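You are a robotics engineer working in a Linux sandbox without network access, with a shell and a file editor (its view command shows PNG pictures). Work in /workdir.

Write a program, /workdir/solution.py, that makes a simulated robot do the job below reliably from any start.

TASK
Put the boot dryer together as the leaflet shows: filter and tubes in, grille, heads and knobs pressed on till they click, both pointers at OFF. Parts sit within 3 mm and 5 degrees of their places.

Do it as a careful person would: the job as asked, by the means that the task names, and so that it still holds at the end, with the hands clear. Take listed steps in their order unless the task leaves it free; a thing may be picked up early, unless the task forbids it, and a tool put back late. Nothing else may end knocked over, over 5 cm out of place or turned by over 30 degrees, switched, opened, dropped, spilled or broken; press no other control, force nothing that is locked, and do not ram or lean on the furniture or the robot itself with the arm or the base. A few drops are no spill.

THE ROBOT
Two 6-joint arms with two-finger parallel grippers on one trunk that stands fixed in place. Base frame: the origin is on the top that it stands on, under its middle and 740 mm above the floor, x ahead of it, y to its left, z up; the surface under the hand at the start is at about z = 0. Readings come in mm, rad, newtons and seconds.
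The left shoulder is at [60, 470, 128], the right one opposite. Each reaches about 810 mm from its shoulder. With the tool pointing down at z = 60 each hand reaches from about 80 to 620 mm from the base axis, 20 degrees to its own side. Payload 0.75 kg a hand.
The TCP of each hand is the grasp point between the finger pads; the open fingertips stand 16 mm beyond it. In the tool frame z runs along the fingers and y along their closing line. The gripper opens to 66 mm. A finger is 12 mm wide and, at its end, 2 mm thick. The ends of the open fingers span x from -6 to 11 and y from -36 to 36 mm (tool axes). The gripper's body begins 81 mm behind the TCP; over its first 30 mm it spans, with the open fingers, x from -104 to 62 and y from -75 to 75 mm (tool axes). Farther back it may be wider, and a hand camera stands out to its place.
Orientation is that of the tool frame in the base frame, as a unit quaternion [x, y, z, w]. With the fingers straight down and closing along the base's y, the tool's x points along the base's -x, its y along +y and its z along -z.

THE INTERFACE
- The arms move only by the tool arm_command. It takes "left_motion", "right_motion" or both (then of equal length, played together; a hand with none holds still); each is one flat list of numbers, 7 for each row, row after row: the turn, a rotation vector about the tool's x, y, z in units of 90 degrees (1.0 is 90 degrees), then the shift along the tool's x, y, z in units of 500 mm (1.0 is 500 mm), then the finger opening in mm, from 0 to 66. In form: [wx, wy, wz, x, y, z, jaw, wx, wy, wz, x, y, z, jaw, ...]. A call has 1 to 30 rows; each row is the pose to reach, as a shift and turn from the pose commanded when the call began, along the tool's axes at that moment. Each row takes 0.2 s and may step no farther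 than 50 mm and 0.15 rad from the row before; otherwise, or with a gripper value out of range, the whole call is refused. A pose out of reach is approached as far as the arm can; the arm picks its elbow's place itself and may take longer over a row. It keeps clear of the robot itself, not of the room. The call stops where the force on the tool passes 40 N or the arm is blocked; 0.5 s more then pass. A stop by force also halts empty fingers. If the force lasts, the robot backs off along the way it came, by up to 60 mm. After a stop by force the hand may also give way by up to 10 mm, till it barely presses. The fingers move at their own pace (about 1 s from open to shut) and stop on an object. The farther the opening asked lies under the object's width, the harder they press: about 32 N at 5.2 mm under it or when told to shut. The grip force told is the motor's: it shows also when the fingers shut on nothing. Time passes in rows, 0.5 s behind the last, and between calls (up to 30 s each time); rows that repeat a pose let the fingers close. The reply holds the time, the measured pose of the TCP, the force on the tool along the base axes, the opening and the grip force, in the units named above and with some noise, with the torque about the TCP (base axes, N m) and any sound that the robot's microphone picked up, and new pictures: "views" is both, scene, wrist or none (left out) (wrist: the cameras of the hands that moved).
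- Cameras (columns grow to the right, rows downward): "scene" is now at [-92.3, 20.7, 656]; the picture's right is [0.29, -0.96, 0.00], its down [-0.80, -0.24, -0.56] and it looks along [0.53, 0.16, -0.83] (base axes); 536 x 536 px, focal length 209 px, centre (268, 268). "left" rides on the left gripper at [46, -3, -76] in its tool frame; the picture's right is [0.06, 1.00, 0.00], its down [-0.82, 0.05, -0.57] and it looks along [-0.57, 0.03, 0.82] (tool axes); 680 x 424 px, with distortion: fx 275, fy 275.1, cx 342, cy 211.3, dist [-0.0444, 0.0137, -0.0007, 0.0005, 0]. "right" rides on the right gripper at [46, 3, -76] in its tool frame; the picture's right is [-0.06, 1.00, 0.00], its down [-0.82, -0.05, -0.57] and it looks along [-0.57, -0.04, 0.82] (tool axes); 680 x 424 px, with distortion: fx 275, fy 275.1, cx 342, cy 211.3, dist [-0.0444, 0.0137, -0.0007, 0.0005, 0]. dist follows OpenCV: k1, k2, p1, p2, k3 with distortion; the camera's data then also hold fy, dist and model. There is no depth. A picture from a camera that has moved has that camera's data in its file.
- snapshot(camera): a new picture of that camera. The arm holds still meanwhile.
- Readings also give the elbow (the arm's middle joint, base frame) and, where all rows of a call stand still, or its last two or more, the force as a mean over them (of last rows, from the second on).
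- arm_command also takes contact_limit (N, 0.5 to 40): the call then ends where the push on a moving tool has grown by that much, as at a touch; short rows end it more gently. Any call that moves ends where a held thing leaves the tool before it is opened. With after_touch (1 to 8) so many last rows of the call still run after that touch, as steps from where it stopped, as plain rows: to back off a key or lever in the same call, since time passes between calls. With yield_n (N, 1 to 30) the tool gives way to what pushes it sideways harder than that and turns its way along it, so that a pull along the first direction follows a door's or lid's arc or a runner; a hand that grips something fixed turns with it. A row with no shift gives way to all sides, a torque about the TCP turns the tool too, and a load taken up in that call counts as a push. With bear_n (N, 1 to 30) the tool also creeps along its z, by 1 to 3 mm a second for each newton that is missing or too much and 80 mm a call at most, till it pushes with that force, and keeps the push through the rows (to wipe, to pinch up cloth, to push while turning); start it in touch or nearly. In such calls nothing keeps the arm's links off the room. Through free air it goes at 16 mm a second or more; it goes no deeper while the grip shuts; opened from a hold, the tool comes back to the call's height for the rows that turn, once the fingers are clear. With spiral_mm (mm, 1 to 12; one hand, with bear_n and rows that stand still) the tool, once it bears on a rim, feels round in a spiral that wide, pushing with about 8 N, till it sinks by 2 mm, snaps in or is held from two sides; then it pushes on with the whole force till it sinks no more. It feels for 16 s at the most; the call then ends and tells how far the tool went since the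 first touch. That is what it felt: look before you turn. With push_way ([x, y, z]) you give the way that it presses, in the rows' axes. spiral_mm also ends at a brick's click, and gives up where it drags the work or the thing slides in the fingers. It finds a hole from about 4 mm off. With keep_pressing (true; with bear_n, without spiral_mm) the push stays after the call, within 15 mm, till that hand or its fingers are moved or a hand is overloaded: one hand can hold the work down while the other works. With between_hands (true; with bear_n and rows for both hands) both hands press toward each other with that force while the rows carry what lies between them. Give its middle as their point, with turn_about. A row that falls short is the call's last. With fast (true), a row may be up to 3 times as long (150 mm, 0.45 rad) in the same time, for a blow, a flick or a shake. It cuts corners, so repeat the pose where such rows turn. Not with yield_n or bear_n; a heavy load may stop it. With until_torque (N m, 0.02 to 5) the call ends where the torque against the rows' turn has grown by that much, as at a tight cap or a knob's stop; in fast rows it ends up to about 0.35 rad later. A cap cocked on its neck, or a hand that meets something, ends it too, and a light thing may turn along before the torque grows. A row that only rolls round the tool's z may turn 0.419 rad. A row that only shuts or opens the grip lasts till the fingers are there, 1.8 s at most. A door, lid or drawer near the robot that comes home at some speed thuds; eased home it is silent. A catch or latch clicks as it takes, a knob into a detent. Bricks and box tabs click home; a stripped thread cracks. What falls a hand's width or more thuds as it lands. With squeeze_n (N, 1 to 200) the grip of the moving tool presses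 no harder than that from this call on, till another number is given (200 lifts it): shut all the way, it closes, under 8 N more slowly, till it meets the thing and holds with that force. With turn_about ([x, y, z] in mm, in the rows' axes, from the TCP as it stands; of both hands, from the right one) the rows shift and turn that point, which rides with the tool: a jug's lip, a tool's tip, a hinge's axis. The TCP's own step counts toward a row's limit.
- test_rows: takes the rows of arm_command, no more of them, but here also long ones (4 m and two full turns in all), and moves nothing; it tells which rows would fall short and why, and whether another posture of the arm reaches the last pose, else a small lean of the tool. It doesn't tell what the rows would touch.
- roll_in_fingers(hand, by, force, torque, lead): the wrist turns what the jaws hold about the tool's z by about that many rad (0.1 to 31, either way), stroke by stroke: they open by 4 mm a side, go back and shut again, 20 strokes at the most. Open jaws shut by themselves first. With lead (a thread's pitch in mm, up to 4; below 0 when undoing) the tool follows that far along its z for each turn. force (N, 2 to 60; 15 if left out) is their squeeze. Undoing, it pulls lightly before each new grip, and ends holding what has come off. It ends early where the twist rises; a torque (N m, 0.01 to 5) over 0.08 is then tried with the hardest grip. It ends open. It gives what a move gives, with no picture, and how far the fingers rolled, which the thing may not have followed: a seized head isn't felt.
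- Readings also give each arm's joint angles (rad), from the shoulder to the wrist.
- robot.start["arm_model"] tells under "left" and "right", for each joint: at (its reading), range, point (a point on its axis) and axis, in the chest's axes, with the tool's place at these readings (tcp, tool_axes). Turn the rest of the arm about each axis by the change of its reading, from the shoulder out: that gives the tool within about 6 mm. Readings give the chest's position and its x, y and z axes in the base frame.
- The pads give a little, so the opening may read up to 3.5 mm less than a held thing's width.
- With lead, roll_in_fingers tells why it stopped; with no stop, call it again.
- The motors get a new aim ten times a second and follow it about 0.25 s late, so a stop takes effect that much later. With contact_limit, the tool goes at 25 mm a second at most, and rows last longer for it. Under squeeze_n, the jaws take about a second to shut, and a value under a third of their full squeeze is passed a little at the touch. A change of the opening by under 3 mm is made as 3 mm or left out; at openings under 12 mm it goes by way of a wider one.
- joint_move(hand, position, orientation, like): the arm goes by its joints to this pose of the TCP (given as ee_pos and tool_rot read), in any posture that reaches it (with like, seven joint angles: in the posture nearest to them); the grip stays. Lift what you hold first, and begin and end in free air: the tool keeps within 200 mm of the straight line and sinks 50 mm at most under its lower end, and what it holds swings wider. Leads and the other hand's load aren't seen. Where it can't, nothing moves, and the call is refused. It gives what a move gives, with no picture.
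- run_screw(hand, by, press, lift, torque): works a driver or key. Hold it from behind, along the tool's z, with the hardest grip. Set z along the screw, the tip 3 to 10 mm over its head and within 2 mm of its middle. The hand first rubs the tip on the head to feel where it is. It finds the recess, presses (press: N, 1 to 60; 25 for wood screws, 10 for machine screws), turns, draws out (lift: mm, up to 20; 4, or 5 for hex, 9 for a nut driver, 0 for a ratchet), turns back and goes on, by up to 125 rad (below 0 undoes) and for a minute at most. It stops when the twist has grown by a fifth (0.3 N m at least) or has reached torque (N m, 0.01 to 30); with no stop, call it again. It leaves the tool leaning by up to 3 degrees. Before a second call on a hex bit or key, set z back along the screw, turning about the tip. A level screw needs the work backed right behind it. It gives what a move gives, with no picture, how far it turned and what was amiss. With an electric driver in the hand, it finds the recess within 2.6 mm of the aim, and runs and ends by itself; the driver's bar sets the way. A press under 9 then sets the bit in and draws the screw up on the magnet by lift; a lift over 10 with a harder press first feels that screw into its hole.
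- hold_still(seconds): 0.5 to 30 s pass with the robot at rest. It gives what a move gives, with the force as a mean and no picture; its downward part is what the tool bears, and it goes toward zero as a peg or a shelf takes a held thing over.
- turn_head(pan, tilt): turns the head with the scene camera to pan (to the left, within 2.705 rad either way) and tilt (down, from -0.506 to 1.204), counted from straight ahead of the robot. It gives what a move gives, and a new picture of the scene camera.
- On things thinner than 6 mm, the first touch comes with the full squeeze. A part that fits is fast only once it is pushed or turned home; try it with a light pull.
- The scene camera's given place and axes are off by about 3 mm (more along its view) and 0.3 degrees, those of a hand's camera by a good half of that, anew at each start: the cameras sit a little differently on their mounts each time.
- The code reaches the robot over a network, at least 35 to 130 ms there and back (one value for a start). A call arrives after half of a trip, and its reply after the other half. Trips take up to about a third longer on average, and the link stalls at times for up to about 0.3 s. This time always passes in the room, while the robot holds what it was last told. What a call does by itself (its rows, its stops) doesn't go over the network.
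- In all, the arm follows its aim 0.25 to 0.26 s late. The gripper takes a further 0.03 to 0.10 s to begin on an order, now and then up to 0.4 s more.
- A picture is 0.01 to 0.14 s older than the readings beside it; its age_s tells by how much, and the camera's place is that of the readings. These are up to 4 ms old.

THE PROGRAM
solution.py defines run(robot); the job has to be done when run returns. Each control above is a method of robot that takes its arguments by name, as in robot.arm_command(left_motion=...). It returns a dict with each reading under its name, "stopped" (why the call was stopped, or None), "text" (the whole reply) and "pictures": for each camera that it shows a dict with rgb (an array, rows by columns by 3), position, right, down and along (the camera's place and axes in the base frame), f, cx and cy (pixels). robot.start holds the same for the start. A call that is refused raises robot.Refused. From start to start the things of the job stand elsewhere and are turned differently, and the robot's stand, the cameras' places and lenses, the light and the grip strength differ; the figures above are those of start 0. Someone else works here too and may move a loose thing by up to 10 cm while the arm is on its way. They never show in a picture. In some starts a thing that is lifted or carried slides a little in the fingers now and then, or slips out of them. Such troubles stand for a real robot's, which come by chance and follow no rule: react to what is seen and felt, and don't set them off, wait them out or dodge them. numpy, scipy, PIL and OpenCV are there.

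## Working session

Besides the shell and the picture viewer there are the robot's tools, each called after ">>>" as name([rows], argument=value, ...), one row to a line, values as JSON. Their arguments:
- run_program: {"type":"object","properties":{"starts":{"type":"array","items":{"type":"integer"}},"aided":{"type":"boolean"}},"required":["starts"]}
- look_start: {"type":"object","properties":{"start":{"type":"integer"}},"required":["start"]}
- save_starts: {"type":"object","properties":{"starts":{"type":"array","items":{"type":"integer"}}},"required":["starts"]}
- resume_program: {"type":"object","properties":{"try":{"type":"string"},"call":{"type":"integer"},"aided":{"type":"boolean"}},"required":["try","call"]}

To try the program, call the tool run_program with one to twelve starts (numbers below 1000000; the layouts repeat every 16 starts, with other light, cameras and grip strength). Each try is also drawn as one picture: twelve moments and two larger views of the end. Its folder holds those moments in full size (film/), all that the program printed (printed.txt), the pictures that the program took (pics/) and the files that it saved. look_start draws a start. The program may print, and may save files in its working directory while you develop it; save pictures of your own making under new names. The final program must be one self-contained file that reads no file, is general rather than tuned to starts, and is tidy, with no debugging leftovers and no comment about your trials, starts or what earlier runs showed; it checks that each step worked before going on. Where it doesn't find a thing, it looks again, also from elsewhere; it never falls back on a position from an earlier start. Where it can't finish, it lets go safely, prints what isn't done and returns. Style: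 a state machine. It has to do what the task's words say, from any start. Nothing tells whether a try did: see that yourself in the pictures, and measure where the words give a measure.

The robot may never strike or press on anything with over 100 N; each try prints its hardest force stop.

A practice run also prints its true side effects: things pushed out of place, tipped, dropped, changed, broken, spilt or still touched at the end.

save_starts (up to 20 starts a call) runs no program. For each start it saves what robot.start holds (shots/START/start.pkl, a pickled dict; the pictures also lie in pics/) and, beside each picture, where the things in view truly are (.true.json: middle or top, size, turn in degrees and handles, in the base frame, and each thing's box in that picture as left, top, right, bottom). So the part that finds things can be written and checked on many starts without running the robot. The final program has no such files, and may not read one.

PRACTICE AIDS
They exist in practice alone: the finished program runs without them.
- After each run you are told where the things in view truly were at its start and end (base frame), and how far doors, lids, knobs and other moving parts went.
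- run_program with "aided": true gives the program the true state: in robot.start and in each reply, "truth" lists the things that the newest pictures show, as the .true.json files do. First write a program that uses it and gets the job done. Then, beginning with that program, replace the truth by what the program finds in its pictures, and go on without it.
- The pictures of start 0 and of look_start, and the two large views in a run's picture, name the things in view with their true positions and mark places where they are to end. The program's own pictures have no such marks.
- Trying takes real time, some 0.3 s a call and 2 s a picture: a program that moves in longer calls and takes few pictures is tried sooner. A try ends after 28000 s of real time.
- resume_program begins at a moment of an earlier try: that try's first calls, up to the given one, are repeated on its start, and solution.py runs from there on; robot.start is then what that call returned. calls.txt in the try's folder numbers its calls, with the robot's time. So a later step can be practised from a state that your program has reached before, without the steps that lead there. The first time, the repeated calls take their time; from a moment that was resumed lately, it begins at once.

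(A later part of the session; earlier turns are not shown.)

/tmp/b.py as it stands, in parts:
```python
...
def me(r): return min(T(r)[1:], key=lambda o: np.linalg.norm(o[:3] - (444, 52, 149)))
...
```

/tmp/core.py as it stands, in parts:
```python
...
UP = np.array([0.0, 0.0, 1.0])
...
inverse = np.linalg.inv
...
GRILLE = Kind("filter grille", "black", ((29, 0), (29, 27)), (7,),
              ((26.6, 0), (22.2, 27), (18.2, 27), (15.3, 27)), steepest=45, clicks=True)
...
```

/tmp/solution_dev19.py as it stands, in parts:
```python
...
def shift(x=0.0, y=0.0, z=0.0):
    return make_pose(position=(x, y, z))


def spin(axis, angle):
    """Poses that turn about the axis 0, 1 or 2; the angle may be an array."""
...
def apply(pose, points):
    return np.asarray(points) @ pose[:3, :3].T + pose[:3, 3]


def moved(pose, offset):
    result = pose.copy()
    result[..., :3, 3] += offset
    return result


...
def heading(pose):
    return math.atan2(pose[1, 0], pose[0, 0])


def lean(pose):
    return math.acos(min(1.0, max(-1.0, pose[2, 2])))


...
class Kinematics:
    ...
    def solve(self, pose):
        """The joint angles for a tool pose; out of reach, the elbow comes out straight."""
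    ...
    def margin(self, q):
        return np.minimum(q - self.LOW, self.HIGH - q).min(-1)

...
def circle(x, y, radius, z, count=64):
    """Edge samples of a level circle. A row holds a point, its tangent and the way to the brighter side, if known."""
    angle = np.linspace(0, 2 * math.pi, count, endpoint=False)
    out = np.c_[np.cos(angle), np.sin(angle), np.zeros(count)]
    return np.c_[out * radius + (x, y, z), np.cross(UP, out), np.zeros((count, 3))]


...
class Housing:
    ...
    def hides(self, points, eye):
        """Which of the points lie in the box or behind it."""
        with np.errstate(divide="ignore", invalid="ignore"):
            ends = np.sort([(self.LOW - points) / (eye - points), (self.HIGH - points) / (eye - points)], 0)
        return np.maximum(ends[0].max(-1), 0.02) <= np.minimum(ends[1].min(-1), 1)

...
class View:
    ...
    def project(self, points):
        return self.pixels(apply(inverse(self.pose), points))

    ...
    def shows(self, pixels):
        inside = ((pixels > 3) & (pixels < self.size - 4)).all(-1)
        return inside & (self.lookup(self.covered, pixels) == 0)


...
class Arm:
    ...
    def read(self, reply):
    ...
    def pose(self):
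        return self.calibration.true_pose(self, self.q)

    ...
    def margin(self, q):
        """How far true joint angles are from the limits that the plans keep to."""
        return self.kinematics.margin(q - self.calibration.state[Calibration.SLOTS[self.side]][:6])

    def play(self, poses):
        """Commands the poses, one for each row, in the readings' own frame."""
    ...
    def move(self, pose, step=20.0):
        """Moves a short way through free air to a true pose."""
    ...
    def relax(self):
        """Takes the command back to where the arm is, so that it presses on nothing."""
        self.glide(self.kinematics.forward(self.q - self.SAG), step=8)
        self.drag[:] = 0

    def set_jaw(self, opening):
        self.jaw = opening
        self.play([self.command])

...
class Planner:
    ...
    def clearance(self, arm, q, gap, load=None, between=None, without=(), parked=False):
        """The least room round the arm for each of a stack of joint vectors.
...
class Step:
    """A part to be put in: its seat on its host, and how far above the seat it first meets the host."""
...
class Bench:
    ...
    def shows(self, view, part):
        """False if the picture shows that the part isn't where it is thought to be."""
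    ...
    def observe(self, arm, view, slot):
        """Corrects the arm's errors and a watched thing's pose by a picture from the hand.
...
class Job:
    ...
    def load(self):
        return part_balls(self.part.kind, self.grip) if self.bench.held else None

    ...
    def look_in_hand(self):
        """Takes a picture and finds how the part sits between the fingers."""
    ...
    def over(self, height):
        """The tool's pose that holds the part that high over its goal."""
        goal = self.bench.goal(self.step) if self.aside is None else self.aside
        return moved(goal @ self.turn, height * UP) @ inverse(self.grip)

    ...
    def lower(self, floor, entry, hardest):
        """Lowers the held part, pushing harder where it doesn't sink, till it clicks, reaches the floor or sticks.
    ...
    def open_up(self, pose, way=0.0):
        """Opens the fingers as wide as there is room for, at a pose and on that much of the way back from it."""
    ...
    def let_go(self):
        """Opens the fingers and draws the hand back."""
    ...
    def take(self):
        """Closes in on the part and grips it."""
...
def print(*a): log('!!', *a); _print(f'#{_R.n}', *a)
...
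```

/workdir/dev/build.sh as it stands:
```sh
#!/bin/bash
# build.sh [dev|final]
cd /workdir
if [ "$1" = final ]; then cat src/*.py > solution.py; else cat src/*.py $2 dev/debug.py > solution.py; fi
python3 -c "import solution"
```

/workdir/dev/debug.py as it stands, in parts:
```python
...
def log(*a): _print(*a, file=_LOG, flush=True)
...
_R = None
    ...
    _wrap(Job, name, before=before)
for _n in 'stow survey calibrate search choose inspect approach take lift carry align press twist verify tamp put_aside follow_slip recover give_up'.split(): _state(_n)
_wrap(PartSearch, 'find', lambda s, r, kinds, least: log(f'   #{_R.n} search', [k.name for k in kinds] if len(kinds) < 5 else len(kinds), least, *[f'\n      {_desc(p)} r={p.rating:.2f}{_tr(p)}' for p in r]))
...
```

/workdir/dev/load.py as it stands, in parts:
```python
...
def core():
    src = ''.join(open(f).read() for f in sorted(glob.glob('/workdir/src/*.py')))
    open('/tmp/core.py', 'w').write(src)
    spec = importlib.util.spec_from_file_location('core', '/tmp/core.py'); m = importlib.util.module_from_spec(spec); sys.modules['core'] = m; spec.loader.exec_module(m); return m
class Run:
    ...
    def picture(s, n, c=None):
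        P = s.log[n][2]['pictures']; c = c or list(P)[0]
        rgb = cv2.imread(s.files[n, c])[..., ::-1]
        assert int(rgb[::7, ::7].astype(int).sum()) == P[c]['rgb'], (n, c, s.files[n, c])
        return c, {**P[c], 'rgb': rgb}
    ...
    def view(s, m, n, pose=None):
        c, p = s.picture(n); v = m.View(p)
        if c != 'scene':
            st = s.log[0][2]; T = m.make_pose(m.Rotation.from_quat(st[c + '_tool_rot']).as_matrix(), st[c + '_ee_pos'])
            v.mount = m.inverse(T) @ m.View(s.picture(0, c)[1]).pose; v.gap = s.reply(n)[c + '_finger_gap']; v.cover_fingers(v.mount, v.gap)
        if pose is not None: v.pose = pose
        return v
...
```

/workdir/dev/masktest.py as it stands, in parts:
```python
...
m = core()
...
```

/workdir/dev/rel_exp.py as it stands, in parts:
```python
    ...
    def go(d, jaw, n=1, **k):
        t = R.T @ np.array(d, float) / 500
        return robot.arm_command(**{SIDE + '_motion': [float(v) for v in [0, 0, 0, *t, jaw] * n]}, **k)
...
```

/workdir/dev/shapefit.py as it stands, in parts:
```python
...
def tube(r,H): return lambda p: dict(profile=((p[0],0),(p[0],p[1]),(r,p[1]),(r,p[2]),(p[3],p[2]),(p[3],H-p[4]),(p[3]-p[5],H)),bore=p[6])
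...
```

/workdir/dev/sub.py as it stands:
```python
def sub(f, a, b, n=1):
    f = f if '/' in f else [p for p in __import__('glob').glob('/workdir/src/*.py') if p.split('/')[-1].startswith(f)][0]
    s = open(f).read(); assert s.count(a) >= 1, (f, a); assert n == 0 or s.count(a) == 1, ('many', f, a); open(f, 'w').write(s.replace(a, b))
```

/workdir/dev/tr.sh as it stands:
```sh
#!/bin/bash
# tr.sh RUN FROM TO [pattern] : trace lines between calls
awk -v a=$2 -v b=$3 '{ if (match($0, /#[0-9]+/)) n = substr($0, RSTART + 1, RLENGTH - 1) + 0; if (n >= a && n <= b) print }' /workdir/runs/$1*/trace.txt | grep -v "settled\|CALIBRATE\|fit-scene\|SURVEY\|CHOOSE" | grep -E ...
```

```bash
cd /workdir; W=170 dev/tr.sh 019_start42 120 260 | grep -v "push" | head -70; cat dev/over.py
```

```text
#120 PRESS
 #143 fit filter grille: m=0.32 n=75 s=0.12 d=[ 0.7 -0.3 -0.9] [-0.3 -0.1 -0. ]
 #143 fit filter grille: m=0.58 n=103 s=0.24 d=[ 11.9 -18.3 -3.1] [-13.7 -7.6 -0.1]
 pads in part [-8.7 12.6 24.5] gap 56.0 filter grille@[338.6 79.4 71.1] lean 14 yaw 6.7 truth [324.0, 92.0, 87.0] yaw -89.0 tilt 14
 #143 fit dryer base: m=0.67 n=320 s=0.36 d=[-0.1 -0.1 0. ] [-0.1 -0. -0.1]
#143 ALIGN
 #146 fit filter grille: m=0.61 n=104 s=0.31 d=[ 0.2 -0.5 -0.5] [-0.1 -0.1 -0. ]
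 #146 fit filter grille: m=0.62 n=104 s=0.30 d=[ 0.3 -0.6 -0.7] [-0.3 -0.2 -0. ]
 pads in part [-8.9 13. 25.1] gap 56.0 filter grille@[330.3 88.2 113.3] lean 0 yaw 5.1 truth [318.0, 97.0, 134.0] yaw -89.0 tilt 0
 #146 fit dryer base: m=0.85 n=365 s=0.45 d=[-0.2 -0. 0.1] [-0. 0. -0.1]
#152 PRESS
 #166 fit filter grille: m=0.56 n=99 s=0.20 d=[0.6 0.9 3.3] [-1.3 -1.2 0.1]
 #166 fit filter grille: m=0.54 n=102 s=0.20 d=[ 0.6 1.1 -2.4] [ 0.2 -1.7 0.1]
 pads in part [-9. 11.7 22.2] gap 56.0 filter grille@[330.6 90.9 76.3] lean 2 yaw 5.1 truth [316.0, 102.0, 95.0] yaw -91.0 tilt 18
 #166 fit dryer base: m=0.90 n=311 s=0.48 d=[-0.1 -0.4 0.1] [-0. 0.1 0. ]
#169 VERIFY
 #170 fit dryer base: m=0.92 n=380 s=0.48 d=[-0.3 0.2 0.1] [0. 0. 0.]
 #170 fit filter grille: m=0.42 n=77 s=0.12 d=[-1.2 4.2 -5.7] [-4.2 1. -0. ]
 lost filter grille@[328.9 89.6 79.5] lean 0 yaw 5.0
!! verify: the filter grille doesn't sit in its place
#170 RECOVER
#175 SEARCH
 #179 fit dryer base: m=0.72 n=541 s=0.38 d=[-1.7 0.6 -1.6] [-0.2 0.1 0.1]
 #181 fit dryer base: m=0.66 n=571 s=0.32 d=[-1.7 0.3 -2.5] [ 0.2 0.3 -0. ]
 #184 fit dryer base: m=0.76 n=562 s=0.34 d=[-0.4 -0.1 -0.1] [-0.1 0. 0.1]
 #186 fit dryer base: m=0.80 n=547 s=0.35 d=[0.8 0.4 0. ] [ 0. -0.1 0.1]
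 #188 fit dryer base: m=0.74 n=251 s=0.36 d=[0.6 0.4 0.5] [ 0.1 -0.1 -0.1]
 #192 fit dryer base: m=0.97 n=442 s=0.70 d=[-0.8 0.3 0.1] [0. 0. 0.1]
 #194 fit dryer base: m=0.95 n=587 s=0.64 d=[-0.1 0.5 -0. ] [-0. 0. -0.]
 #197 fit dryer base: m=0.94 n=378 s=0.60 d=[-1.7 -0.4 0.8] [-0. 0.1 0.1]
 #200 fit dryer base: none
 #203 fit dryer base: m=0.92 n=583 s=0.67 d=[-0.9 -0.6 -0.4] [-0.1 0.1 0. ]
 #205 search ['filter grille'] 1.15
 #205 search ['filter grille'] 0.95
!! choose: no filter grille is to be seen
#205 RECOVER
#206 SEARCH
 #210 fit dryer base: m=0.71 n=553 s=0.36 d=[-0.6 0.9 -0.3] [0.1 0. 0. ]
 #213 fit dryer base: none
 #215 fit dryer base: m=0.91 n=554 s=0.40 d=[-0.3 -1. -0.5] [-0.2 0. 0.1]
 #217 fit dryer base: m=0.74 n=330 s=0.36 d=[0.8 0.9 1. ] [ 0.1 -0.1 -0.1]
 #219 fit dryer base: m=0.97 n=61 s=0.36 d=[-1.5 -1. -2.1] [-0.1 0.2 -0. ]
 #224 fit dryer base: m=0.97 n=567 s=0.67 d=[-1.1 1.2 0.5] [ 0.1 0.1 -0.1]
 #226 fit dryer base: m=0.95 n=620 s=0.60 d=[-0.2 -0.7 0.6] [-0.1 0.1 0. ]
 #229 fit dryer base: none
 #231 fit dryer base: none
 #233 fit dryer base: m=0.86 n=292 s=0.60 d=[-1. -0.6 0.2] [-0. 0.1 0. ]
 #235 search ['filter grille'] 1.15 
 filter grille@[325.2 92. 96.2] lean 25 yaw 117.0 r=1.34 truth [319.0, 101.0, 90.0] yaw -92.0 tilt 25
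#235 APPROACH left filter grille@[325.2 92. 96.2] lean 25 yaw 117.0 tilt 0 aside=False
 #237 fit filter grille: m=0.93 n=71 s=0.36 d=[ 9.4 -2.6 -2.3] [-0.5 2.3 0. ]
#238 TAKE
 #240 fit filter grille: m=0.73 n=108 s=0.31 d=[ 0.5 -0.1 0.4] [-0.7 -1.1 -0. ]
#244 LIFT
 #246 fit filter grille: m=0.92 n=84 s=0.48 d=[-0.8 0.1 -0.1] [ 0.8 3. -0. ]
 #246 fit filter grille: m=0.93 n=84 s=0.49 d=[-0.9 0.2 -0.1] [ 0.9 3.1 -0. ]
 pads in part [-1.8 0.5 14.7] gap 56.5 filter grille@[324.4 101.7 130.7] lean 29 yaw 117.2 truth [320.0, 102.0, 131.0] yaw -94.0 tilt 29
#246 CARRY
 #248 fit filter grille: m=0.73 n=84 s=0.34 d=[-0. 0. 0.1] [ 0.1 0.1 -0. ]
 #248 fit filter grille: m=0.73 n=84 s=0.34 d=[-0. 0. 0.1] [ 0.1 0. -0. ]
 pads in part [-1.8 0.5 14.6] gap 56.5 filter grille@[332.1 89.7 123.6] lean 0 yaw 137.1 truth [328.0, 89.0, 124.0] yaw -71.0 tilt 0
 #248 fit dryer base: m=0.95 n=302 s=0.50 d=[ 0.2 -0.5 0.1] [-0. -0.1 -0.1]
#248 ALIGN
 #251 fit filter grille: m=0.73 n=84 s=0.31 d=[0. 0. 0.1] [-0. 0. 0.]
 #251 fit filter grille: m=0.74 n=84 s=0.31 d=[0. 0. 0.1] [-0.1 0. 0. ]
 pads in part [-1.8 0.4 14.5] gap 56.5 filter grille@[328.5 89.6 112.1] lean 0 yaw 137.0 truth [325.0, 89.0, 113.0] yaw -72.0 tilt 0
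 #251 fit dryer base: m=0.91 n=313 s=0.47 d=[ 0. -0. -0.1] [0. 0. 0.]
#253 PRESS
import sys; sys.path.insert(0,'/workdir/dev')
from showtest import *
# over.py RUN:call [x0,y0,x1,y1] : whole picture with all the fits of that call drawn
name, n = sys.argv[1].split(':'); R = Run(name); n = int(n)
box = [int(v) for v in sys.argv[2].split(',')] if len(sys.argv) > 2 else None
img = np.ascontiguousarray(R.picture(n)[1]['rgb'][..., ::-1]); s = 2 if not box else max(2, int(1100 / (box[2] - box[0])))
img = cv2.resize(img, None, fx=s, fy=s, interpolation=cv2.INTER_CUBIC)
last = {f[1]: f for f in R.fits if f[0] == n}
K = dict(KINDS); K['dryer base'] = m.HOUSING; K['leaflet'] = m.LEAFLET
for f in last.values():
    v = R.view(m, n, f[4]); v.blockers = [m.Thing(K[a], p) for a, p in f[5]]
    P = f[2] @ m.from_twist(f[6]['twist']) if f[6] else f[2]
    for p in m.Outline(v, m.Thing(K[f[1]], P), P).pixels: cv2.circle(img, tuple(((p + .5) * s - .5).round().astype(int)), 1, (0, 255, 0), -1)
    if f[1] == 'dryer base':
        for x, y, r, a, b in m.HOUSING.SHAFTS:
            for z in (a, b):
                for p in v.project(m.apply(P, m.circle(x, y, r, z, 12)[:, :3])): cv2.circle(img, tuple(((p + .5) * s - .5).round().astype(int)), 1, (255, 0, 255), -1)
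if box: img = img[box[1] * s:box[3] * s, box[0] * s:box[2] * s]
cv2.imwrite('/tmp/a.png', img)
```

```bash
cd /workdir; W=170 dev/tr.sh 019_start46 368 520 | grep -v "push" | head -60
```

```text
#370 VERIFY
 #371 fit dryer base: m=0.92 n=132 s=0.38 d=[0.2 1.6 0. ] [ 0.3 -0.1 -0.2]
 #371 fit boot tube: m=0.87 n=364 s=0.46 d=[0.5 0.2 4.8] [-0.7 -1. 0. ]
 RESULT boot tube@[444.7 59.1 153.2] lean 1 yaw -18.7 rel [-0. 0.6 4.7] tamp turn 72.7 truth [446.0, 49.0, 151.0] yaw -38.0 tilt 3
#371 TAMP
#391 VERIFY
 #392 fit dryer base: m=1.00 n=29 s=0.25 d=[-0.6 1.9 0. ] [0.3 0.1 0. ]
 #392 fit boot tube: m=0.59 n=347 s=0.30 d=[ 0.1 1.5 -1.6] [0.1 0.9 0. ]
 RESULT boot tube@[446.7 58. 147. ] lean 1 yaw -18.7 rel [-0.9 0.4 -1.5] survey turn 72.7 truth [446.0, 53.0, 149.0] yaw -5.0 tilt 0
 lost glove tube@[409.5 242.5 120.9] lean 0 yaw 29.0
 lost glove tube@[403.5 -5.5 121. ] lean 0 yaw -79.7
#394 SEARCH
 #397 fit dryer base: m=0.67 n=377 s=0.34 d=[-0.9 1.9 -0. ] [ 0.2 0. -0.2]
 #399 fit dryer base: m=0.73 n=156 s=0.39 d=[-0.1 2.1 -0. ] [ 0.2 -0. -0. ]
 #401 fit dryer base: m=0.82 n=399 s=0.41 d=[ 1.1 0.6 -0.1] [-0. -0. -0.1]
 #404 fit dryer base: none
 #406 fit dryer base: m=0.88 n=368 s=0.46 d=[1.6 2.5 0.6] [ 0.3 -0.2 -0.1]
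 #410 fit dryer base: m=0.68 n=50 s=0.35 d=[-1.5 1.5 1.4] [ 0. 0.2 -0. ]
 #412 fit dryer base: none
 #414 fit dryer base: m=0.79 n=294 s=0.39 d=[ 0.9 4.2 -1.5] [ 0.2 -0.1 -0.2]
 #416 fit dryer base: m=0.99 n=95 s=0.53 d=[-0.4 0.1 0. ] [-0. 0.1 -0.1]
 #419 fit dryer base: m=0.94 n=166 s=0.47 d=[0.5 1.5 0.7] [ 0.1 0. -0.1]
 #420 search ['glove tube', 'glove tube'] 1.15 
 glove tube@[342.1 7.2 81.5] lean 90 yaw 31.2 r=1.16 truth [341.0, 1.0, 81.0] yaw 122.0 tilt 90
 #420 search ['glove tube'] 1.15
 #420 search ['glove tube'] 0.95
#420 APPROACH right glove tube@[342.1 7.2 81.5] lean 90 yaw 31.2 tilt 37 aside=False
 #424 fit glove tube: m=0.86 n=361 s=0.48 d=[ 0.3 -1.2 0.6] [-0.6 -0.8 0. ]
#425 TAKE
 #427 fit glove tube: m=0.80 n=352 s=0.45 d=[0.2 0.2 0.3] [ 0. -0.1 0. ]
#432 LIFT
 #434 fit glove tube: m=0.68 n=311 s=0.33 d=[-0.1 0.7 -1.1] [1.3 0.4 0. ]
 #434 fit glove tube: m=0.56 n=316 s=0.29 d=[-2.3 0.6 -2.4] [0.7 7.4 0. ]
 pads in part [-0.4 1.1 80.9] gap 29.2 glove tube@[342.7 7.8 124. ] lean 90 yaw -104.4 truth [342.0, 2.0, 124.0] yaw 121.0 tilt 90
#434 CARRY
 #437 fit glove tube: m=0.76 n=312 s=0.36 d=[ 0.6 -0.2 -0.3] [-0.1 -0.1 0. ]
 #437 fit glove tube: m=0.76 n=312 s=0.36 d=[ 0.6 -0.2 -0.3] [-0.1 -0.1 0. ]
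 pads in part [-0.8 1.1 81.2] gap 29.2 glove tube@[403.9 -2.6 190.1] lean 1 yaw 52.7 truth [402.0, -9.0, 190.0] yaw -94.0 tilt 2
 #437 fit dryer base: m=0.93 n=176 s=0.52 d=[-0.9 0.6 0.3] [0. 0.1 0. ]
#437 ALIGN
 #440 fit glove tube: m=0.78 n=312 s=0.37 d=[-0. -0.1 0. ] [-0. -0. -0.]
 #440 fit glove tube: m=0.79 n=312 s=0.37 d=[-0. -0.1 0. ] [-0. 0. -0.]
 pads in part [-0.8 1.1 81.1] gap 29.2 glove tube@[402.6 -4.1 156. ] lean 0 yaw 52.4 truth [401.0, -11.0, 156.0] yaw -94.0 tilt 0
 #440 fit dryer base: m=0.96 n=72 s=0.51 d=[-0.5 0.2 0.1] [-0.1 -0.1 -0. ]
#445 PRESS
 #461 fit glove tube: m=0.74 n=309 s=0.36 d=[-1.4 -0.6 -0. ] [-0.5 1.3 -0. ]
 #461 fit glove tube: m=0.74 n=309 s=0.36 d=[-1.4 -0.7 -0. ] [-0.5 1.3 -0. ]
 pads in part [-1.2 1.1 81.2] gap 29.2 glove tube@[405. -2.3 121.2] lean 1 yaw 52.1 truth [404.0, -9.0, 122.0] yaw -94.0 tilt 2
 #461 fit dryer base: m=0.91 n=104 s=0.46 d=[-0.1 -0.1 -0. ] [-0.1 -0. -0. ]
#464 VERIFY
 #465 fit dryer base: m=0.80 n=133 s=0.45 d=[-0.1 0. 0.1] [-0. 0. 0.]
 #465 fit glove tube: m=0.82 n=304 s=0.47 d=[-0.3 0.3 0.3] [ 0. -0. -0.]
 RESULT glove tube@[404.3 -4.7 121.2] lean 0 yaw 52.1 rel [ 0.1 -0.4 0.2] survey turn 143.6 truth [404.0, -10.0, 121.0] yaw -94.0 tilt 0
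!! choose: no glove tube is to be seen
#468 RECOVER
#469 SEARCH
 #473 fit dryer base: m=0.85 n=146 s=0.36 d=[ 0.4 0.9 -0.1] [ 0.1 -0. 0.2]
 #476 fit dryer base: m=0.87 n=265 s=0.46 d=[1.9 0.1 0.4] [ 0. -0.1 -0.2]
 #478 fit dryer base: none
 #480 fit dryer base: m=0.86 n=169 s=0.47 d=[ 0.4 0.2 -0.1] [-0. -0. -0.]
```

```bash
cd /workdir; W=170 dev/tr.sh 019_start42 100 143 | head -50; python3 dev/over.py 019_start42:143
```

```text
#100 APPROACH left filter grille@[198.4 84.4 13.5] lean 0 yaw 0.0 tilt 10 aside=False
 #103 fit filter grille: m=0.91 n=112 s=0.41 d=[-0.7 -0.6 0.3] [-0.2 -0. 0. ]
#104 TAKE
 #106 fit filter grille: m=0.90 n=112 s=0.38 d=[-0.4 0. 0.1] [0. 0. 0.]
#111 LIFT
 #113 fit filter grille: m=0.99 n=75 s=0.47 d=[-0.1 0.2 0.2] [ 0.1 -0.1 -0. ]
 #113 fit filter grille: m=0.97 n=74 s=0.47 d=[-0.1 0.2 0.2] [ 0.1 -0.1 -0. ]
 pads in part [ 0.2 -0.4 16.3] gap 56.1 filter grille@[196.3 85.9 54.9] lean 1 yaw -0.2 truth [193.0, 87.0, 55.0] yaw -93.0 tilt 1
#113 CARRY
 #115 fit filter grille: m=0.89 n=75 s=0.39 d=[-0. -0.1 0. ] [-0.3 0.1 0. ]
 #115 fit filter grille: m=0.89 n=75 s=0.39 d=[-0. -0.1 0. ] [-0.3 0.1 0. ]
 pads in part [ 0.2 -0.4 16.3] gap 56.1 filter grille@[330.8 90.2 122.3] lean 0 yaw 5.1 truth [327.0, 89.0, 122.0] yaw -88.0 tilt 0
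 #115 fit dryer base: m=0.86 n=283 s=0.42 d=[-0. 0.1 -0.1] [ 0. 0. -0.]
#115 ALIGN
 #118 fit filter grille: m=0.85 n=75 s=0.32 d=[-0.1 0.1 -0.1] [0.2 0.1 0. ]
 #118 fit filter grille: m=0.85 n=75 s=0.32 d=[-0. 0.1 -0.1] [0.2 0. 0. ]
 pads in part [ 0.2 -0.4 16.4] gap 56.1 filter grille@[329.1 88.5 112.7] lean 1 yaw 5.1 truth [326.0, 88.0, 113.0] yaw -88.0 tilt 1
 #118 fit dryer base: m=0.85 n=306 s=0.42 d=[ 0.4 -0.2 0. ] [-0. -0.1 -0. ]
#120 PRESS
 #121 push 0 h=23.1 off [ 1.5 -0.3] F [-0.3 -1.1 1.2] gap 56.1
 #122 push 0 h=21.1 off [1.3 0.9] F [ 0.6 -0.9 0.7] gap 56.1
 #123 push 0 h=19.6 off [1.6 0.7] F [ 0.3 -0.1 1.8] gap 56.1
 #124 push 0 h=18.1 off [1.7 1. ] F [ 0.6 -0.6 1.7] gap 56.1
 #125 push 0 h=17.0 off [1.9 0.9] F [-0.1 -0.2 1.6] gap 56.1
 #126 push 0 h=15.8 off [1.8 1.2] F [-0.2 -0.2 2.3] gap 56.1
 #127 push 0 h=14.7 off [1.6 1.2] F [ 0.8 -1.3 1. ] gap 56.1
 #128 push 0 h=14.1 off [1.7 1.5] F [ 0. -0.4 1.2] gap 56.1
 #129 push 4 h=11.9 off [1.6 1.8] F [-0.7 0.7 6.5] gap 56.1
 #130 push 1 h=11.9 off [1.6 1.8] F [-0.9 2.5 7.5] gap 56.1
 #131 push 5 h=11.9 off [1.5 1.7] F [-0.8 2.2 11.5] gap 56.1
 #132 push 8 h=11.9 off [1.5 1.8] F [-0.8 1.7 12. ] gap 56.1
 #133 push 12 h=11.7 off [1.5 1.8] F [-1.1 1.8 15.4] gap 56.1
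 #134 push 15 h=11.7 off [1.4 1.8] F [-0.4 1.1 19.4] gap 56.1
 #135 push 19 h=11.4 off [1.4 1.7] F [ 3.3 -1.4 22. ] gap 56.1
 #136 push 22 h=11.3 off [1.3 1.7] F [ 2.5 -1.6 24.1] gap 56.1
 #137 push 26 h=11.0 off [1.2 1.7] F [ 2.3 -1.7 27.7] gap 56.1
 #138 push 29 h=10.5 off [1.2 1.9] F [ 2.3 -2.1 28.2] gap 56.2
 #139 push 33 h=9.7 off [1.2 1.8] F [ 2.9 -2.5 29.9] gap 56.3
 #140 push 32 h=9.4 off [1.2 1.9] F [ 2.7 -2.6 29.7] gap 56.4
 #141 push 35 h=-5.5 off [-4.6 4.5] F [ 2. -4.8 22.9] gap 56.1
 #143 fit filter grille: m=0.32 n=75 s=0.12 d=[ 0.7 -0.3 -0.9] [-0.3 -0.1 -0. ]
 #143 fit filter grille: m=0.58 n=103 s=0.24 d=[ 11.9 -18.3 -3.1] [-13.7 -7.6 -0.1]
 pads in part [-8.7 12.6 24.5] gap 56.0 filter grille@[338.6 79.4 71.1] lean 14 yaw 6.7 truth [324.0, 92.0, 87.0] yaw -89.0 tilt 14
 #143 fit dryer base: m=0.67 n=320 s=0.36 d=[-0.1 -0.1 0. ] [-0.1 -0. -0.1]
#143 ALIGN
```

```bash
cd /workdir; cat dev/showtest.py | head -30; cat > /tmp/c.py <<'E'
import sys; sys.path.insert(0,'/workdir/dev')
from showtest import *
R = Run('019_start46'); p = np.array([512, 218, 16.])
tiles = []
for f in R.fits:
    if f[1] == 'dryer base' and (394 < f[0] < 421 or 469 < f[0] < 500):
        c, _ = R.picture(f[0])
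        v = R.view(m, f[0], f[4]); px = v.project(p)
        print(f[0], c, v.pose[:3, 3], px, v.shows(px[None]), m.HOUSING.hides(m.apply(m.inverse(f[2]), p[None]), m.apply(m.inverse(f[2]), v.pose[:3, 3])))
        if v.shows(px[None])[0]:
            img = np.ascontiguousarray(R.picture(f[0])[1]['rgb'][..., ::-1]); cv2.circle(img, tuple(px.astype(int)), 40, (0, 255, 0), 1)
            img = cv2.copyMakeBorder(img, 80, 80, 80, 80, 0); x, y = px.astype(int); t = cv2.resize(img[y:y + 160, x:x + 160], None, fx=2, fy=2, interpolation=cv2.INTER_CUBIC)
            cv2.putText(t, str(f[0]), (5, 20), 0, .7, (0, 0, 255), 2); tiles.append(t)
while len(tiles) % 4: tiles.append(tiles[0] * 0)
cv2.imwrite('/tmp/a.png', np.vstack([np.hstack(tiles[i:i + 4]) for i in range(0, len(tiles), 4)]))
E
python3 /tmp/c.py
```

```text
import sys; sys.path.insert(0,'/workdir/dev')
from masktest import *
KINDS = {k.name: k for k in (m.FILTER, m.GRILLE, m.HEAT_KNOB, m.TIMER_KNOB, m.GLOVE_TUBE, m.BOOT_TUBE, m.GLOVE_HEAD, m.BOOT_HEAD, m.HOUSING, m.LEAFLET)}
def bench_at(R, n):
    S = pickle.load(open(R.dir + '/states.pkl', 'rb')); st = [s for s in S if s[0] < n][-1]
    r, arms, cal = arms_at(R, n); b = m.Bench(r, arms, cal)
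    b.things += [m.Thing(KINDS[k], p) for k, p in st[2]]
    b.dryer = next(t for t in b.things if t.kind is m.HOUSING); b.leaflet = next((t for t in b.things if t.kind is m.LEAFLET), None)
    return b, b.mask_robot(R.view(m, n))
if __name__ == '__main__':
    out = []
    for a in sys.argv[1:]:
        name, n = a.split(':'); R = Run(name); n = int(n); b, v = bench_at(R, n)
        img = np.ascontiguousarray(R.picture(n)[1]['rgb'][..., ::-1]); F = m.Finder(v, [b.dryer, b.leaflet])
        c = v.project(b.dryer.pose[:3, 3] + (0, 0, 90)).astype(int); crop = lambda im: cv2.resize(im[c[1]-50:c[1]+40, c[0]-60:c[0]+60], None, fx=5, fy=5, interpolation=cv2.INTER_NEAREST)
        A = crop(img); W = crop(np.repeat((F.maps['white'] * 255).astype(np.uint8)[..., None], 3, 2))
        for p in b.things:
            if p.kind not in (m.HOUSING, m.LEAFLET) and not b.shows(v, p):
                core = v.project(m.apply(p.pose, np.outer(np.linspace(0.25, 0.7, 5) * p.kind.height, m.UP)))
                print(a, p.kind.name, p.pose[:3, 3], v.lookup(F.tones, core).round(2).tolist())
                for q in core: cv2.circle(A, tuple(((q - c + (60.5, 50.5)) * 5).astype(int)), 2, (0, 0, 255), -1)
        out.append(np.vstack([A, W]))
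    cv2.imwrite('/tmp/a.png', np.hstack(out))
397 left [421.45 542.16 429.1 ] [414.45 215.97] [ True] [False]
399 left [362.5  251.87 390.44] [310.3  104.61] [ True] [ True]
401 left [  5.7  171.25 376.17] [413.24 298.71] [ True] [ True]
404 left [298.97 435.16 413.72] [ 150.38 -552.78] [False] [ True]
406 left [232.61  60.71 418.49] [285.09 285.13] [ True] [ True]
410 right [ 478.32 -252.29  394.13] [123.84 123.02] [ True] [False]
412 right [ 282.34 -505.28  428.68] [164.5  279.85] [False] [ True]
414 right [ 270.66 -538.16  434.92] [224.   334.96] [ True] [ True]
416 right [209.61 -78.07 391.19] [-22.08 -90.39] [False] [ True]
419 right [ 83.03 -86.99 402.92] [504.95 242.2 ] [False] [ True]
473 left [484.32 419.31 435.42] [437.84 119.28] [ True] [False]
476 left [  8.94 222.06 431.98] [327.45 306.35] [ True] [ True]
478 left [270.52 394.04 410.76] [ 367.99 -162.05] [False] [ True]
480 left [313.63 197.36 407.29] [245.    79.77] [ True] [ True]
482 left [339.05 -14.93 394.47] [252.41 273.06] [ True] [ True]
487 right [ 273.91 -453.04  401.56] [ 21.86 135.74] [ True] [ True]
489 right [ 454.92 -565.98  391.26] [270.88 357.36] [ True] [False]
492 right [  12.79 -182.85  386.43] [450.21 268.93] [ True] [ True]
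494 right [313.74 -92.68 403.81] [ 697.05 -116.7 ] [False] [ True]
496 right [159.05  37.33 396.55] [428.11 169.05] [ True] [ True]
499 scene [-91.9  23.3 657.4] [271.1  224.39] [ True] [ True]
```

View /tmp/a.png

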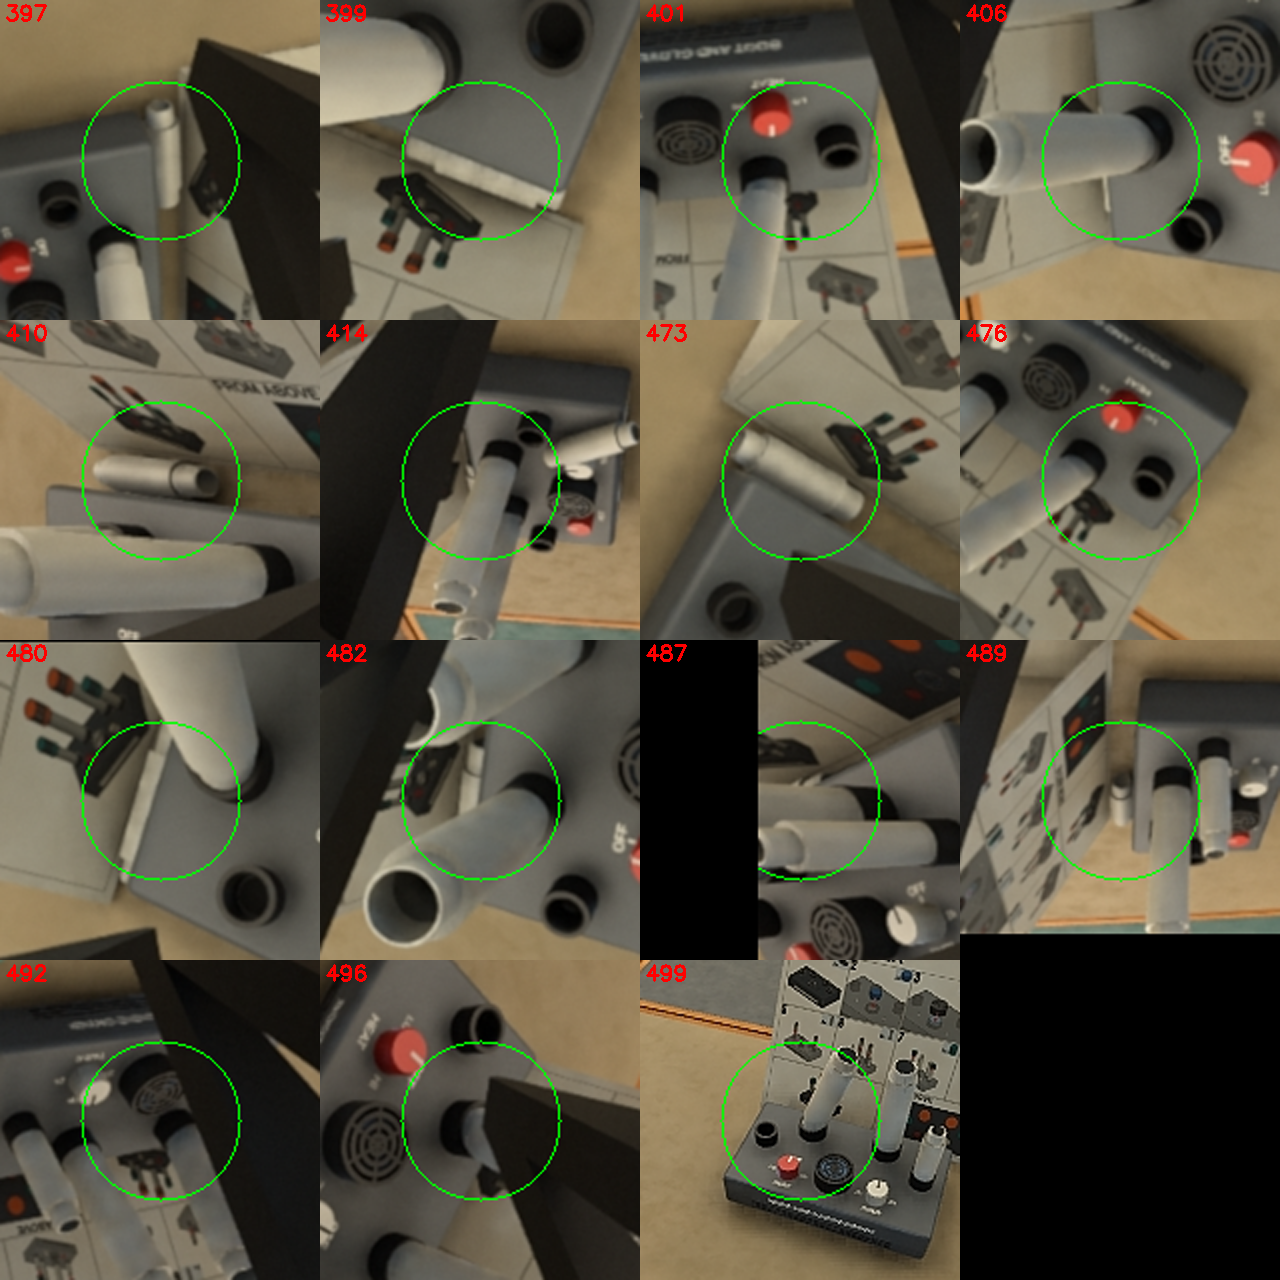

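```bash
cd /workdir; rm -rf /tmp/src_v19; cp -r src /tmp/src_v19; cat dev/sub.py; cat > /tmp/e.py <<'E'
import sys; sys.path.insert(0, '/workdir/dev')
from sub import sub
sub('e', '''    def play(self, poses):
        """Commands the poses, one for each row, in the readings' own frame."""''', '''    def play(self, poses, **options):
        """Commands the poses, one for each row, in the readings' own frame."""''')
sub('e', '''[float(value) for value in rows]})''', '''[float(value) for value in rows]}, **options)''')
sub('e', '''    def set_jaw(self, opening):
        self.jaw = opening
        self.play([self.command])
''', '''    def set_jaw(self, opening):
        self.jaw = opening
        self.play([self.command], squeeze_n=200)

    def ease_grip(self):
        """Lets the fingers press so lightly, till they are next set, that they can slide along what they hold."""
        self.play([self.command] * 2, squeeze_n=2)
''')
sub('g', 'Step(GRILLE, shift(0, -38, deck), 22)', 'Step(GRILLE, shift(0, -38, deck), 12)')
sub('h', '''        if not missed:
            self.let_go()
            return self.verify
        self.misses += 1''', '''        if not missed:
            return self.stroke if kind.bore else self.release
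        self.misses += 1''')
sub('h', '''    def twist(self):
        """Turns a knob''', '''    def stroke(self):
        """Slides the fingers lightly down a tube. That stands it flat on its foot, so it doesn't rock when let go."""
        arm, part, goal = self.arm, self.part, self.bench.goal(self.step)
        arm.ease_grip()
        for length in (13, 9):
            sits = inverse(goal) @ part.pose
            part.pose = goal @ shift(*sits[:2, 3]) @ spin(2, heading(sits))
            poses = np.array([moved(part.pose @ inverse(self.grip), -way * UP) for way in np.linspace(length, 1, 4)])
            free = self.planner.clearance(arm, arm.kinematics.solve(poses), arm.gap, between=part) > 3
            if not free.any():
                break
            arm.move(poses[free][0], step=4)
            self.grip = inverse(arm.pose) @ part.pose
            self.bench.observe(arm, self.look_in_hand(), self.host_slot)
        return self.release

    def release(self):
        self.let_go()
        return self.verify

    def twist(self):
        """Turns a knob''')
sub('h', '''            self.look_in_hand()
        self.let_go()
        return self.verify

    def verify''', '''            self.look_in_hand()
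        return self.release

    def verify''')
sub('h', '''                if arm is self.arm and self.bench.held and arm.clicked:
                    self.let_go()
                    return self.verify''', '''                if arm is self.arm and self.bench.held and arm.clicked:
                    return self.release''')
E
python3 /tmp/e.py; sed -i 's/carry align press twist verify/carry align press stroke release twist verify/' dev/debug.py; cat dev/plantest.py
```

```text
def sub(f, a, b, n=1):
    f = f if '/' in f else [p for p in __import__('glob').glob('/workdir/src/*.py') if p.split('/')[-1].startswith(f)][0]
    s = open(f).read(); assert s.count(a) >= 1, (f, a); assert n == 0 or s.count(a) == 1, ('many', f, a); open(f, 'w').write(s.replace(a, b))
from bench import *
from core import *
import time
from multiprocessing import Pool
def world(i):
    st,T=shot(i); cal=Calibration()
    class Rb: start=st
    arms=[Arm(Rb,s,cal) for s in ('left','right')]
    for a in arms: a.q=a.rest.copy()
    seen={}
    for j in SHOTS:
        if j%16==i%16:
            for f in glob.glob(f'/workdir/shots/{j}/pics/*.true.json'):
                J=json.load(open(f))
                for o in (J if isinstance(J,list) else J.get('things',J)):
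                    if o['name'] in KINDS and abs(o['centre'][1])<560 and o['centre'][0]<800 and not(o['name']=='leaflet' and np.linalg.norm(np.array(o['centre'][:2])-T[0]['centre'][:2])>330): seen[o['name'],round(o['centre'][0]/8),round(o['centre'][1]/8)]=o
    W=[]
    for t in things(seen.values()):
        if any(w.kind is t.kind and np.linalg.norm(w.pose[:3,3]-t.pose[:3,3])<20 for w in W): continue
        W.append(t)
    for t in W:
        if t.o['tilt']>45: t.pose=shift(*t.o["centre"][:2],t.kind.radius)@spin(2,(t.o["yaw"]+FLIP*180)*DEG)@spin(1,math.pi/2)@inverse(t.kind.middle)
        if getattr(t.kind,'pointer',0): t.aimed=True
    d=[t for t in W if t.kind is HOUSING][0]
    if not any(t.kind is LEAFLET for t in W): W.append(Thing(LEAFLET,d.pose@shift(y=125)))
    return arms,W,d
FLIP=int(os.environ.get('FLIP',0))
def one(i):
    arms,W,d=world(i); P=Planner(arms,W); done=[]; line='%2d n=%d'%(i,len(W)); t0=time.time()
    S=[(FILTER,[(0,-38,66)]),(GRILLE,[(0,-38,66)]),(HEAT_KNOB,[(-68,-48,66)]),(TIMER_KNOB,[(68,-48,66)]),(GLOVE_TUBE,[(-124,3,66),(124,3,66)]),(BOOT_TUBE,[(-60,43,66),(60,43,66)]),(GLOVE_HEAD,[(-124,3,160.4),(124,3,160.4)]),(BOOT_HEAD,[(-60,43,215.2),(60,43,215.2)])]
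    for k,seats in S:
        for it in range(6):
            if not seats: break
            O=[(P.grasp(p,d.pose@shift(*s)),p,s) for p in W if p.kind is k and p not in done for s in seats]
            if not O: line+=' absent'; break
            G=[o for o in O if o[0]]
            if G:
                g,p,s=min(G,key=lambda o:o[0].cost); turn=P.arrival(g.arm,p,d.pose@shift(*s),g.tool); p.pose=d.pose@shift(*s); done.append(p); seats.remove(s)
                line+=' %s%d/%.0f'%(g.arm.side[0],round(180-lean(g.tool)/DEG),g.cost)+('t%.0f'%(heading(turn)/DEG) if p.aimed and abs(heading(turn))>.01 else '')
            else:
                for _,p,s in O:
                    r=P.relay(p,d.pose@shift(*s))
                    if r: p.pose=r[1]; line+=' [relay %s %s%d %s%s]'%(k.name,r[0].arm.side[0],round(180-lean(r[0].tool)/DEG),r[1][:2,3].round(),'L'*int(lean(r[1])>1)); break
                else:
                    line+=' [NONE %s]'%k.name; break
    return line+' t=%.0f'%(time.time()-t0)
if __name__=='__main__':
    with Pool(2) as p:
        for l in p.imap(one,[int(a) for a in sys.argv[1:]] or range(16)): print(l,flush=True)
```

```bash
cd /workdir/dev; python3 - <<'E'
s = open('plantest.py').read()
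s = s.replace("+('t%.0f'%", "+(stroke(P,g,p,turn) if k.bore else '')+('t%.0f'%").replace("def one(i):", """def stroke(P,g,p,turn):
    ways=np.arange(0,30,2); poses=np.array([moved(p.pose@turn@g.tool,-w*UP) for w in ways]); r=P.clearance(g.arm,g.arm.kinematics.solve(poses),2*p.kind.radius,between=p)
    return '(z%.0f s%d m%.2f)'%(g.tool[2,3],ways[np.cumprod(r>3)>0].max(initial=-1),g.arm.margin(g.arm.kinematics.solve(poses[11])))
def one(i):""")
open('plantest.py', 'w').write(s)
E
cd /workdir; python3 -c "
import sys; sys.path.insert(0,'dev'); import load; load.core()"; cd dev; python3 plantest.py 2>&1 | grep -o "^ *[0-9]* \|[lr]-*[0-9]*/[0-9]*(z[^)]*)\|NONE[^]]*" | tr '\n' ' ' | sed 's/  *\([0-9][0-9]*\)  /\n\1 /g'
```

```text
0 l10/3(z86 s28 m0.71) l44/4(z69 s28 m0.35) l20/4(z119 s28 m0.53) l55/7(z136 s28 m0.47)
1 l10/3(z86 s28 m0.68) l20/3(z87 s28 m0.57) l10/3(z140 s28 m0.75) l20/3(z141 s28 m0.80)
2 l20/3(z87 s28 m0.61) l44/4(z69 s28 m0.26) l20/3(z141 s28 m0.70) l50/7(z141 s28 m0.56)
3 l20/3(z87 s28 m0.66) l37/4(z69 s28 m0.45) l20/3(z141 s28 m0.75) l40/7(z116 s28 m0.52)
4 l10/3(z86 s28 m0.76) l50/4(z69 s28 m0.21) l20/3(z119 s28 m0.62) l55/8(z114 s28 m0.38)
5 l10/3(z86 s28 m0.79) l44/4(z69 s28 m0.34) l10/3(z118 s28 m0.72) l40/7(z116 s28 m0.50)
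6 l10/3(z86 s28 m0.81) l44/4(z69 s28 m0.25) l20/3(z119 s28 m0.69) l50/7(z141 s28 m0.56)
7 l20/3(z87 s28 m0.68) l10/3(z86 s28 m0.78) l10/3(z140 s28 m0.79) l10/3(z118 s28 m0.70)
8 l20/3(z87 s28 m0.54) r90/9(z74 s28 m0.39) l10/3(z140 s28 m0.79) r70/9(z133 s28 m0.40)
9 l10/3(z86 s28 m0.73) l44/4(z69 s28 m0.27) l20/3(z119 s28 m0.60) l50/7(z141 s28 m0.48)
10 l10/3(z86 s28 m0.77) l30/3(z87 s28 m0.54) l10/3(z140 s28 m0.77) l20/3(z119 s28 m0.64)
11 l10/3(z86 s28 m0.73) l37/4(z69 s28 m0.44) l20/3(z119 s28 m0.61) l44/7(z141 s28 m0.43)
12 l10/3(z86 s28 m0.81) l37/6(z87 s28 m0.36) l10/3(z140 s28 m0.71) l20/4(z119 s28 m0.52)
13 l10/3(z86 s28 m0.74) l44/7(z69 s28 m0.35) l20/3(z119 s28 m0.60) l55/7(z136 s28 m0.47)
14 l10/3(z86 s28 m0.78) l30/3(z87 s28 m0.54) l10/3(z140 s28 m0.75) l20/3(z119 s28 m0.61)
15 l10/3(z86 s28 m0.80) l44/4(z69 s28 m0.30) l20/3(z119 s28 m0.67) l55/7(z136 s28 m0.53) 
```

```bash
cd /workdir; cat > dev/rep.py <<'E'

# ================= release stress test (development) =================
_count, _verify, _let_go, _ease, _rrng, _stat = {}, Job.verify, Job.let_go, Arm.ease_grip, np.random.default_rng(5), []
def _own(j):
    c = apply(j.part.pose, (0, 0, j.part.kind.height / 2)); T = [o for o in _R.truth if o['name'] == j.part.kind.name]
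    return min(T, key=lambda o: np.linalg.norm(o['centre'] - c)) if T else dict(tilt=-1, centre=[0, 0, 0])
def _all(): return [(o['name'], np.array(o['centre']), o['tilt']) for o in _R.truth if 'tube' in o['name'] or 'dryer' in o['name'] or 'head' in o['name']]
def ease_grip(self): self.t0 = _own(_J)['tilt']; _ease(self)
Arm.ease_grip = ease_grip
def let_go(self):
    if self.aside is not None or not (self.part.kind.bore or self.step.below): return _let_go(self)
    self.arm.relax(); pre, me = _all(), _own(self); est = lean(inverse(self.bench.goal(self.step)) @ self.part.pose) / DEG
    self.open_up(self.arm.pose, 55); mid = _all(); _let_go(self); post = _all()
    worst = max(min(np.abs(c - d).sum() + abs(t - u) * (np.abs(c - me['centre']).sum() > 0) for n2, d, u in pre if n2 == n) - 6 * (n == self.part.kind.name or 'tube' in n and bool(self.step.below)) * (np.hypot(*(c - me['centre'])[:2]) < 15) for L in (mid, post) for n, c, t in L if any(p[0] == n for p in pre))
    log(f"   #{_R.n} REL {self.part.kind.name} before {getattr(self.arm, 't0', -1) if self.part.kind.bore else -1} tilt {me['tilt']} est {est:.1f} z {me['centre'][2]} after {_own(self)['tilt']} worst {worst:.0f}" + ' BAD' * int(worst > 2))
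Job.let_go = let_go
def verify(self):
    state, step = _verify(self), self.step
    if state == self.survey and (self.part.kind.bore or step.below):
        _count[step] = _count.get(step, 0) + 1
        if _count[step] < (REP_HEAD if step.below else REP_TUBE): return self.again
    return state
def again(self):
    arm, step, part = self.arm, self.step, self.part
    step.part = None; self.tamps = self.misses = 0
    self.tool = inverse(part.pose) @ shift(*part.pose[:3, 3]) @ self.bench.goal(step) @ inverse(shift(*self.bench.goal(step)[:3, 3])) @ spin(2, heading(self.turn)) @ step.__dict__.setdefault('tool', inverse(step.first))
    self.take()
    if step.below:
        self.turn = shift(*_rrng.normal(0, 1.5, 2)) @ spin(2, heading(inverse(self.bench.goal(step)) @ part.pose))
        arm.move(self.over(0)); self.lower(-3.5, np.inf, 18); arm.clicked = True
        return self.release
    self.turn = spin(2, heading(inverse(self.bench.goal(step)) @ part.pose))
    arm.move(self.over(30)); return self.align
_press = Job.press
def press(self): self.step.__dict__.setdefault('first', self.grip); return _press(self)
Job.verify, Job.again, Job.press = verify, again, press
REP_TUBE, REP_HEAD = 6, 8
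E
dev/build.sh dev dev/rep.py
```

```text
(no output)
```

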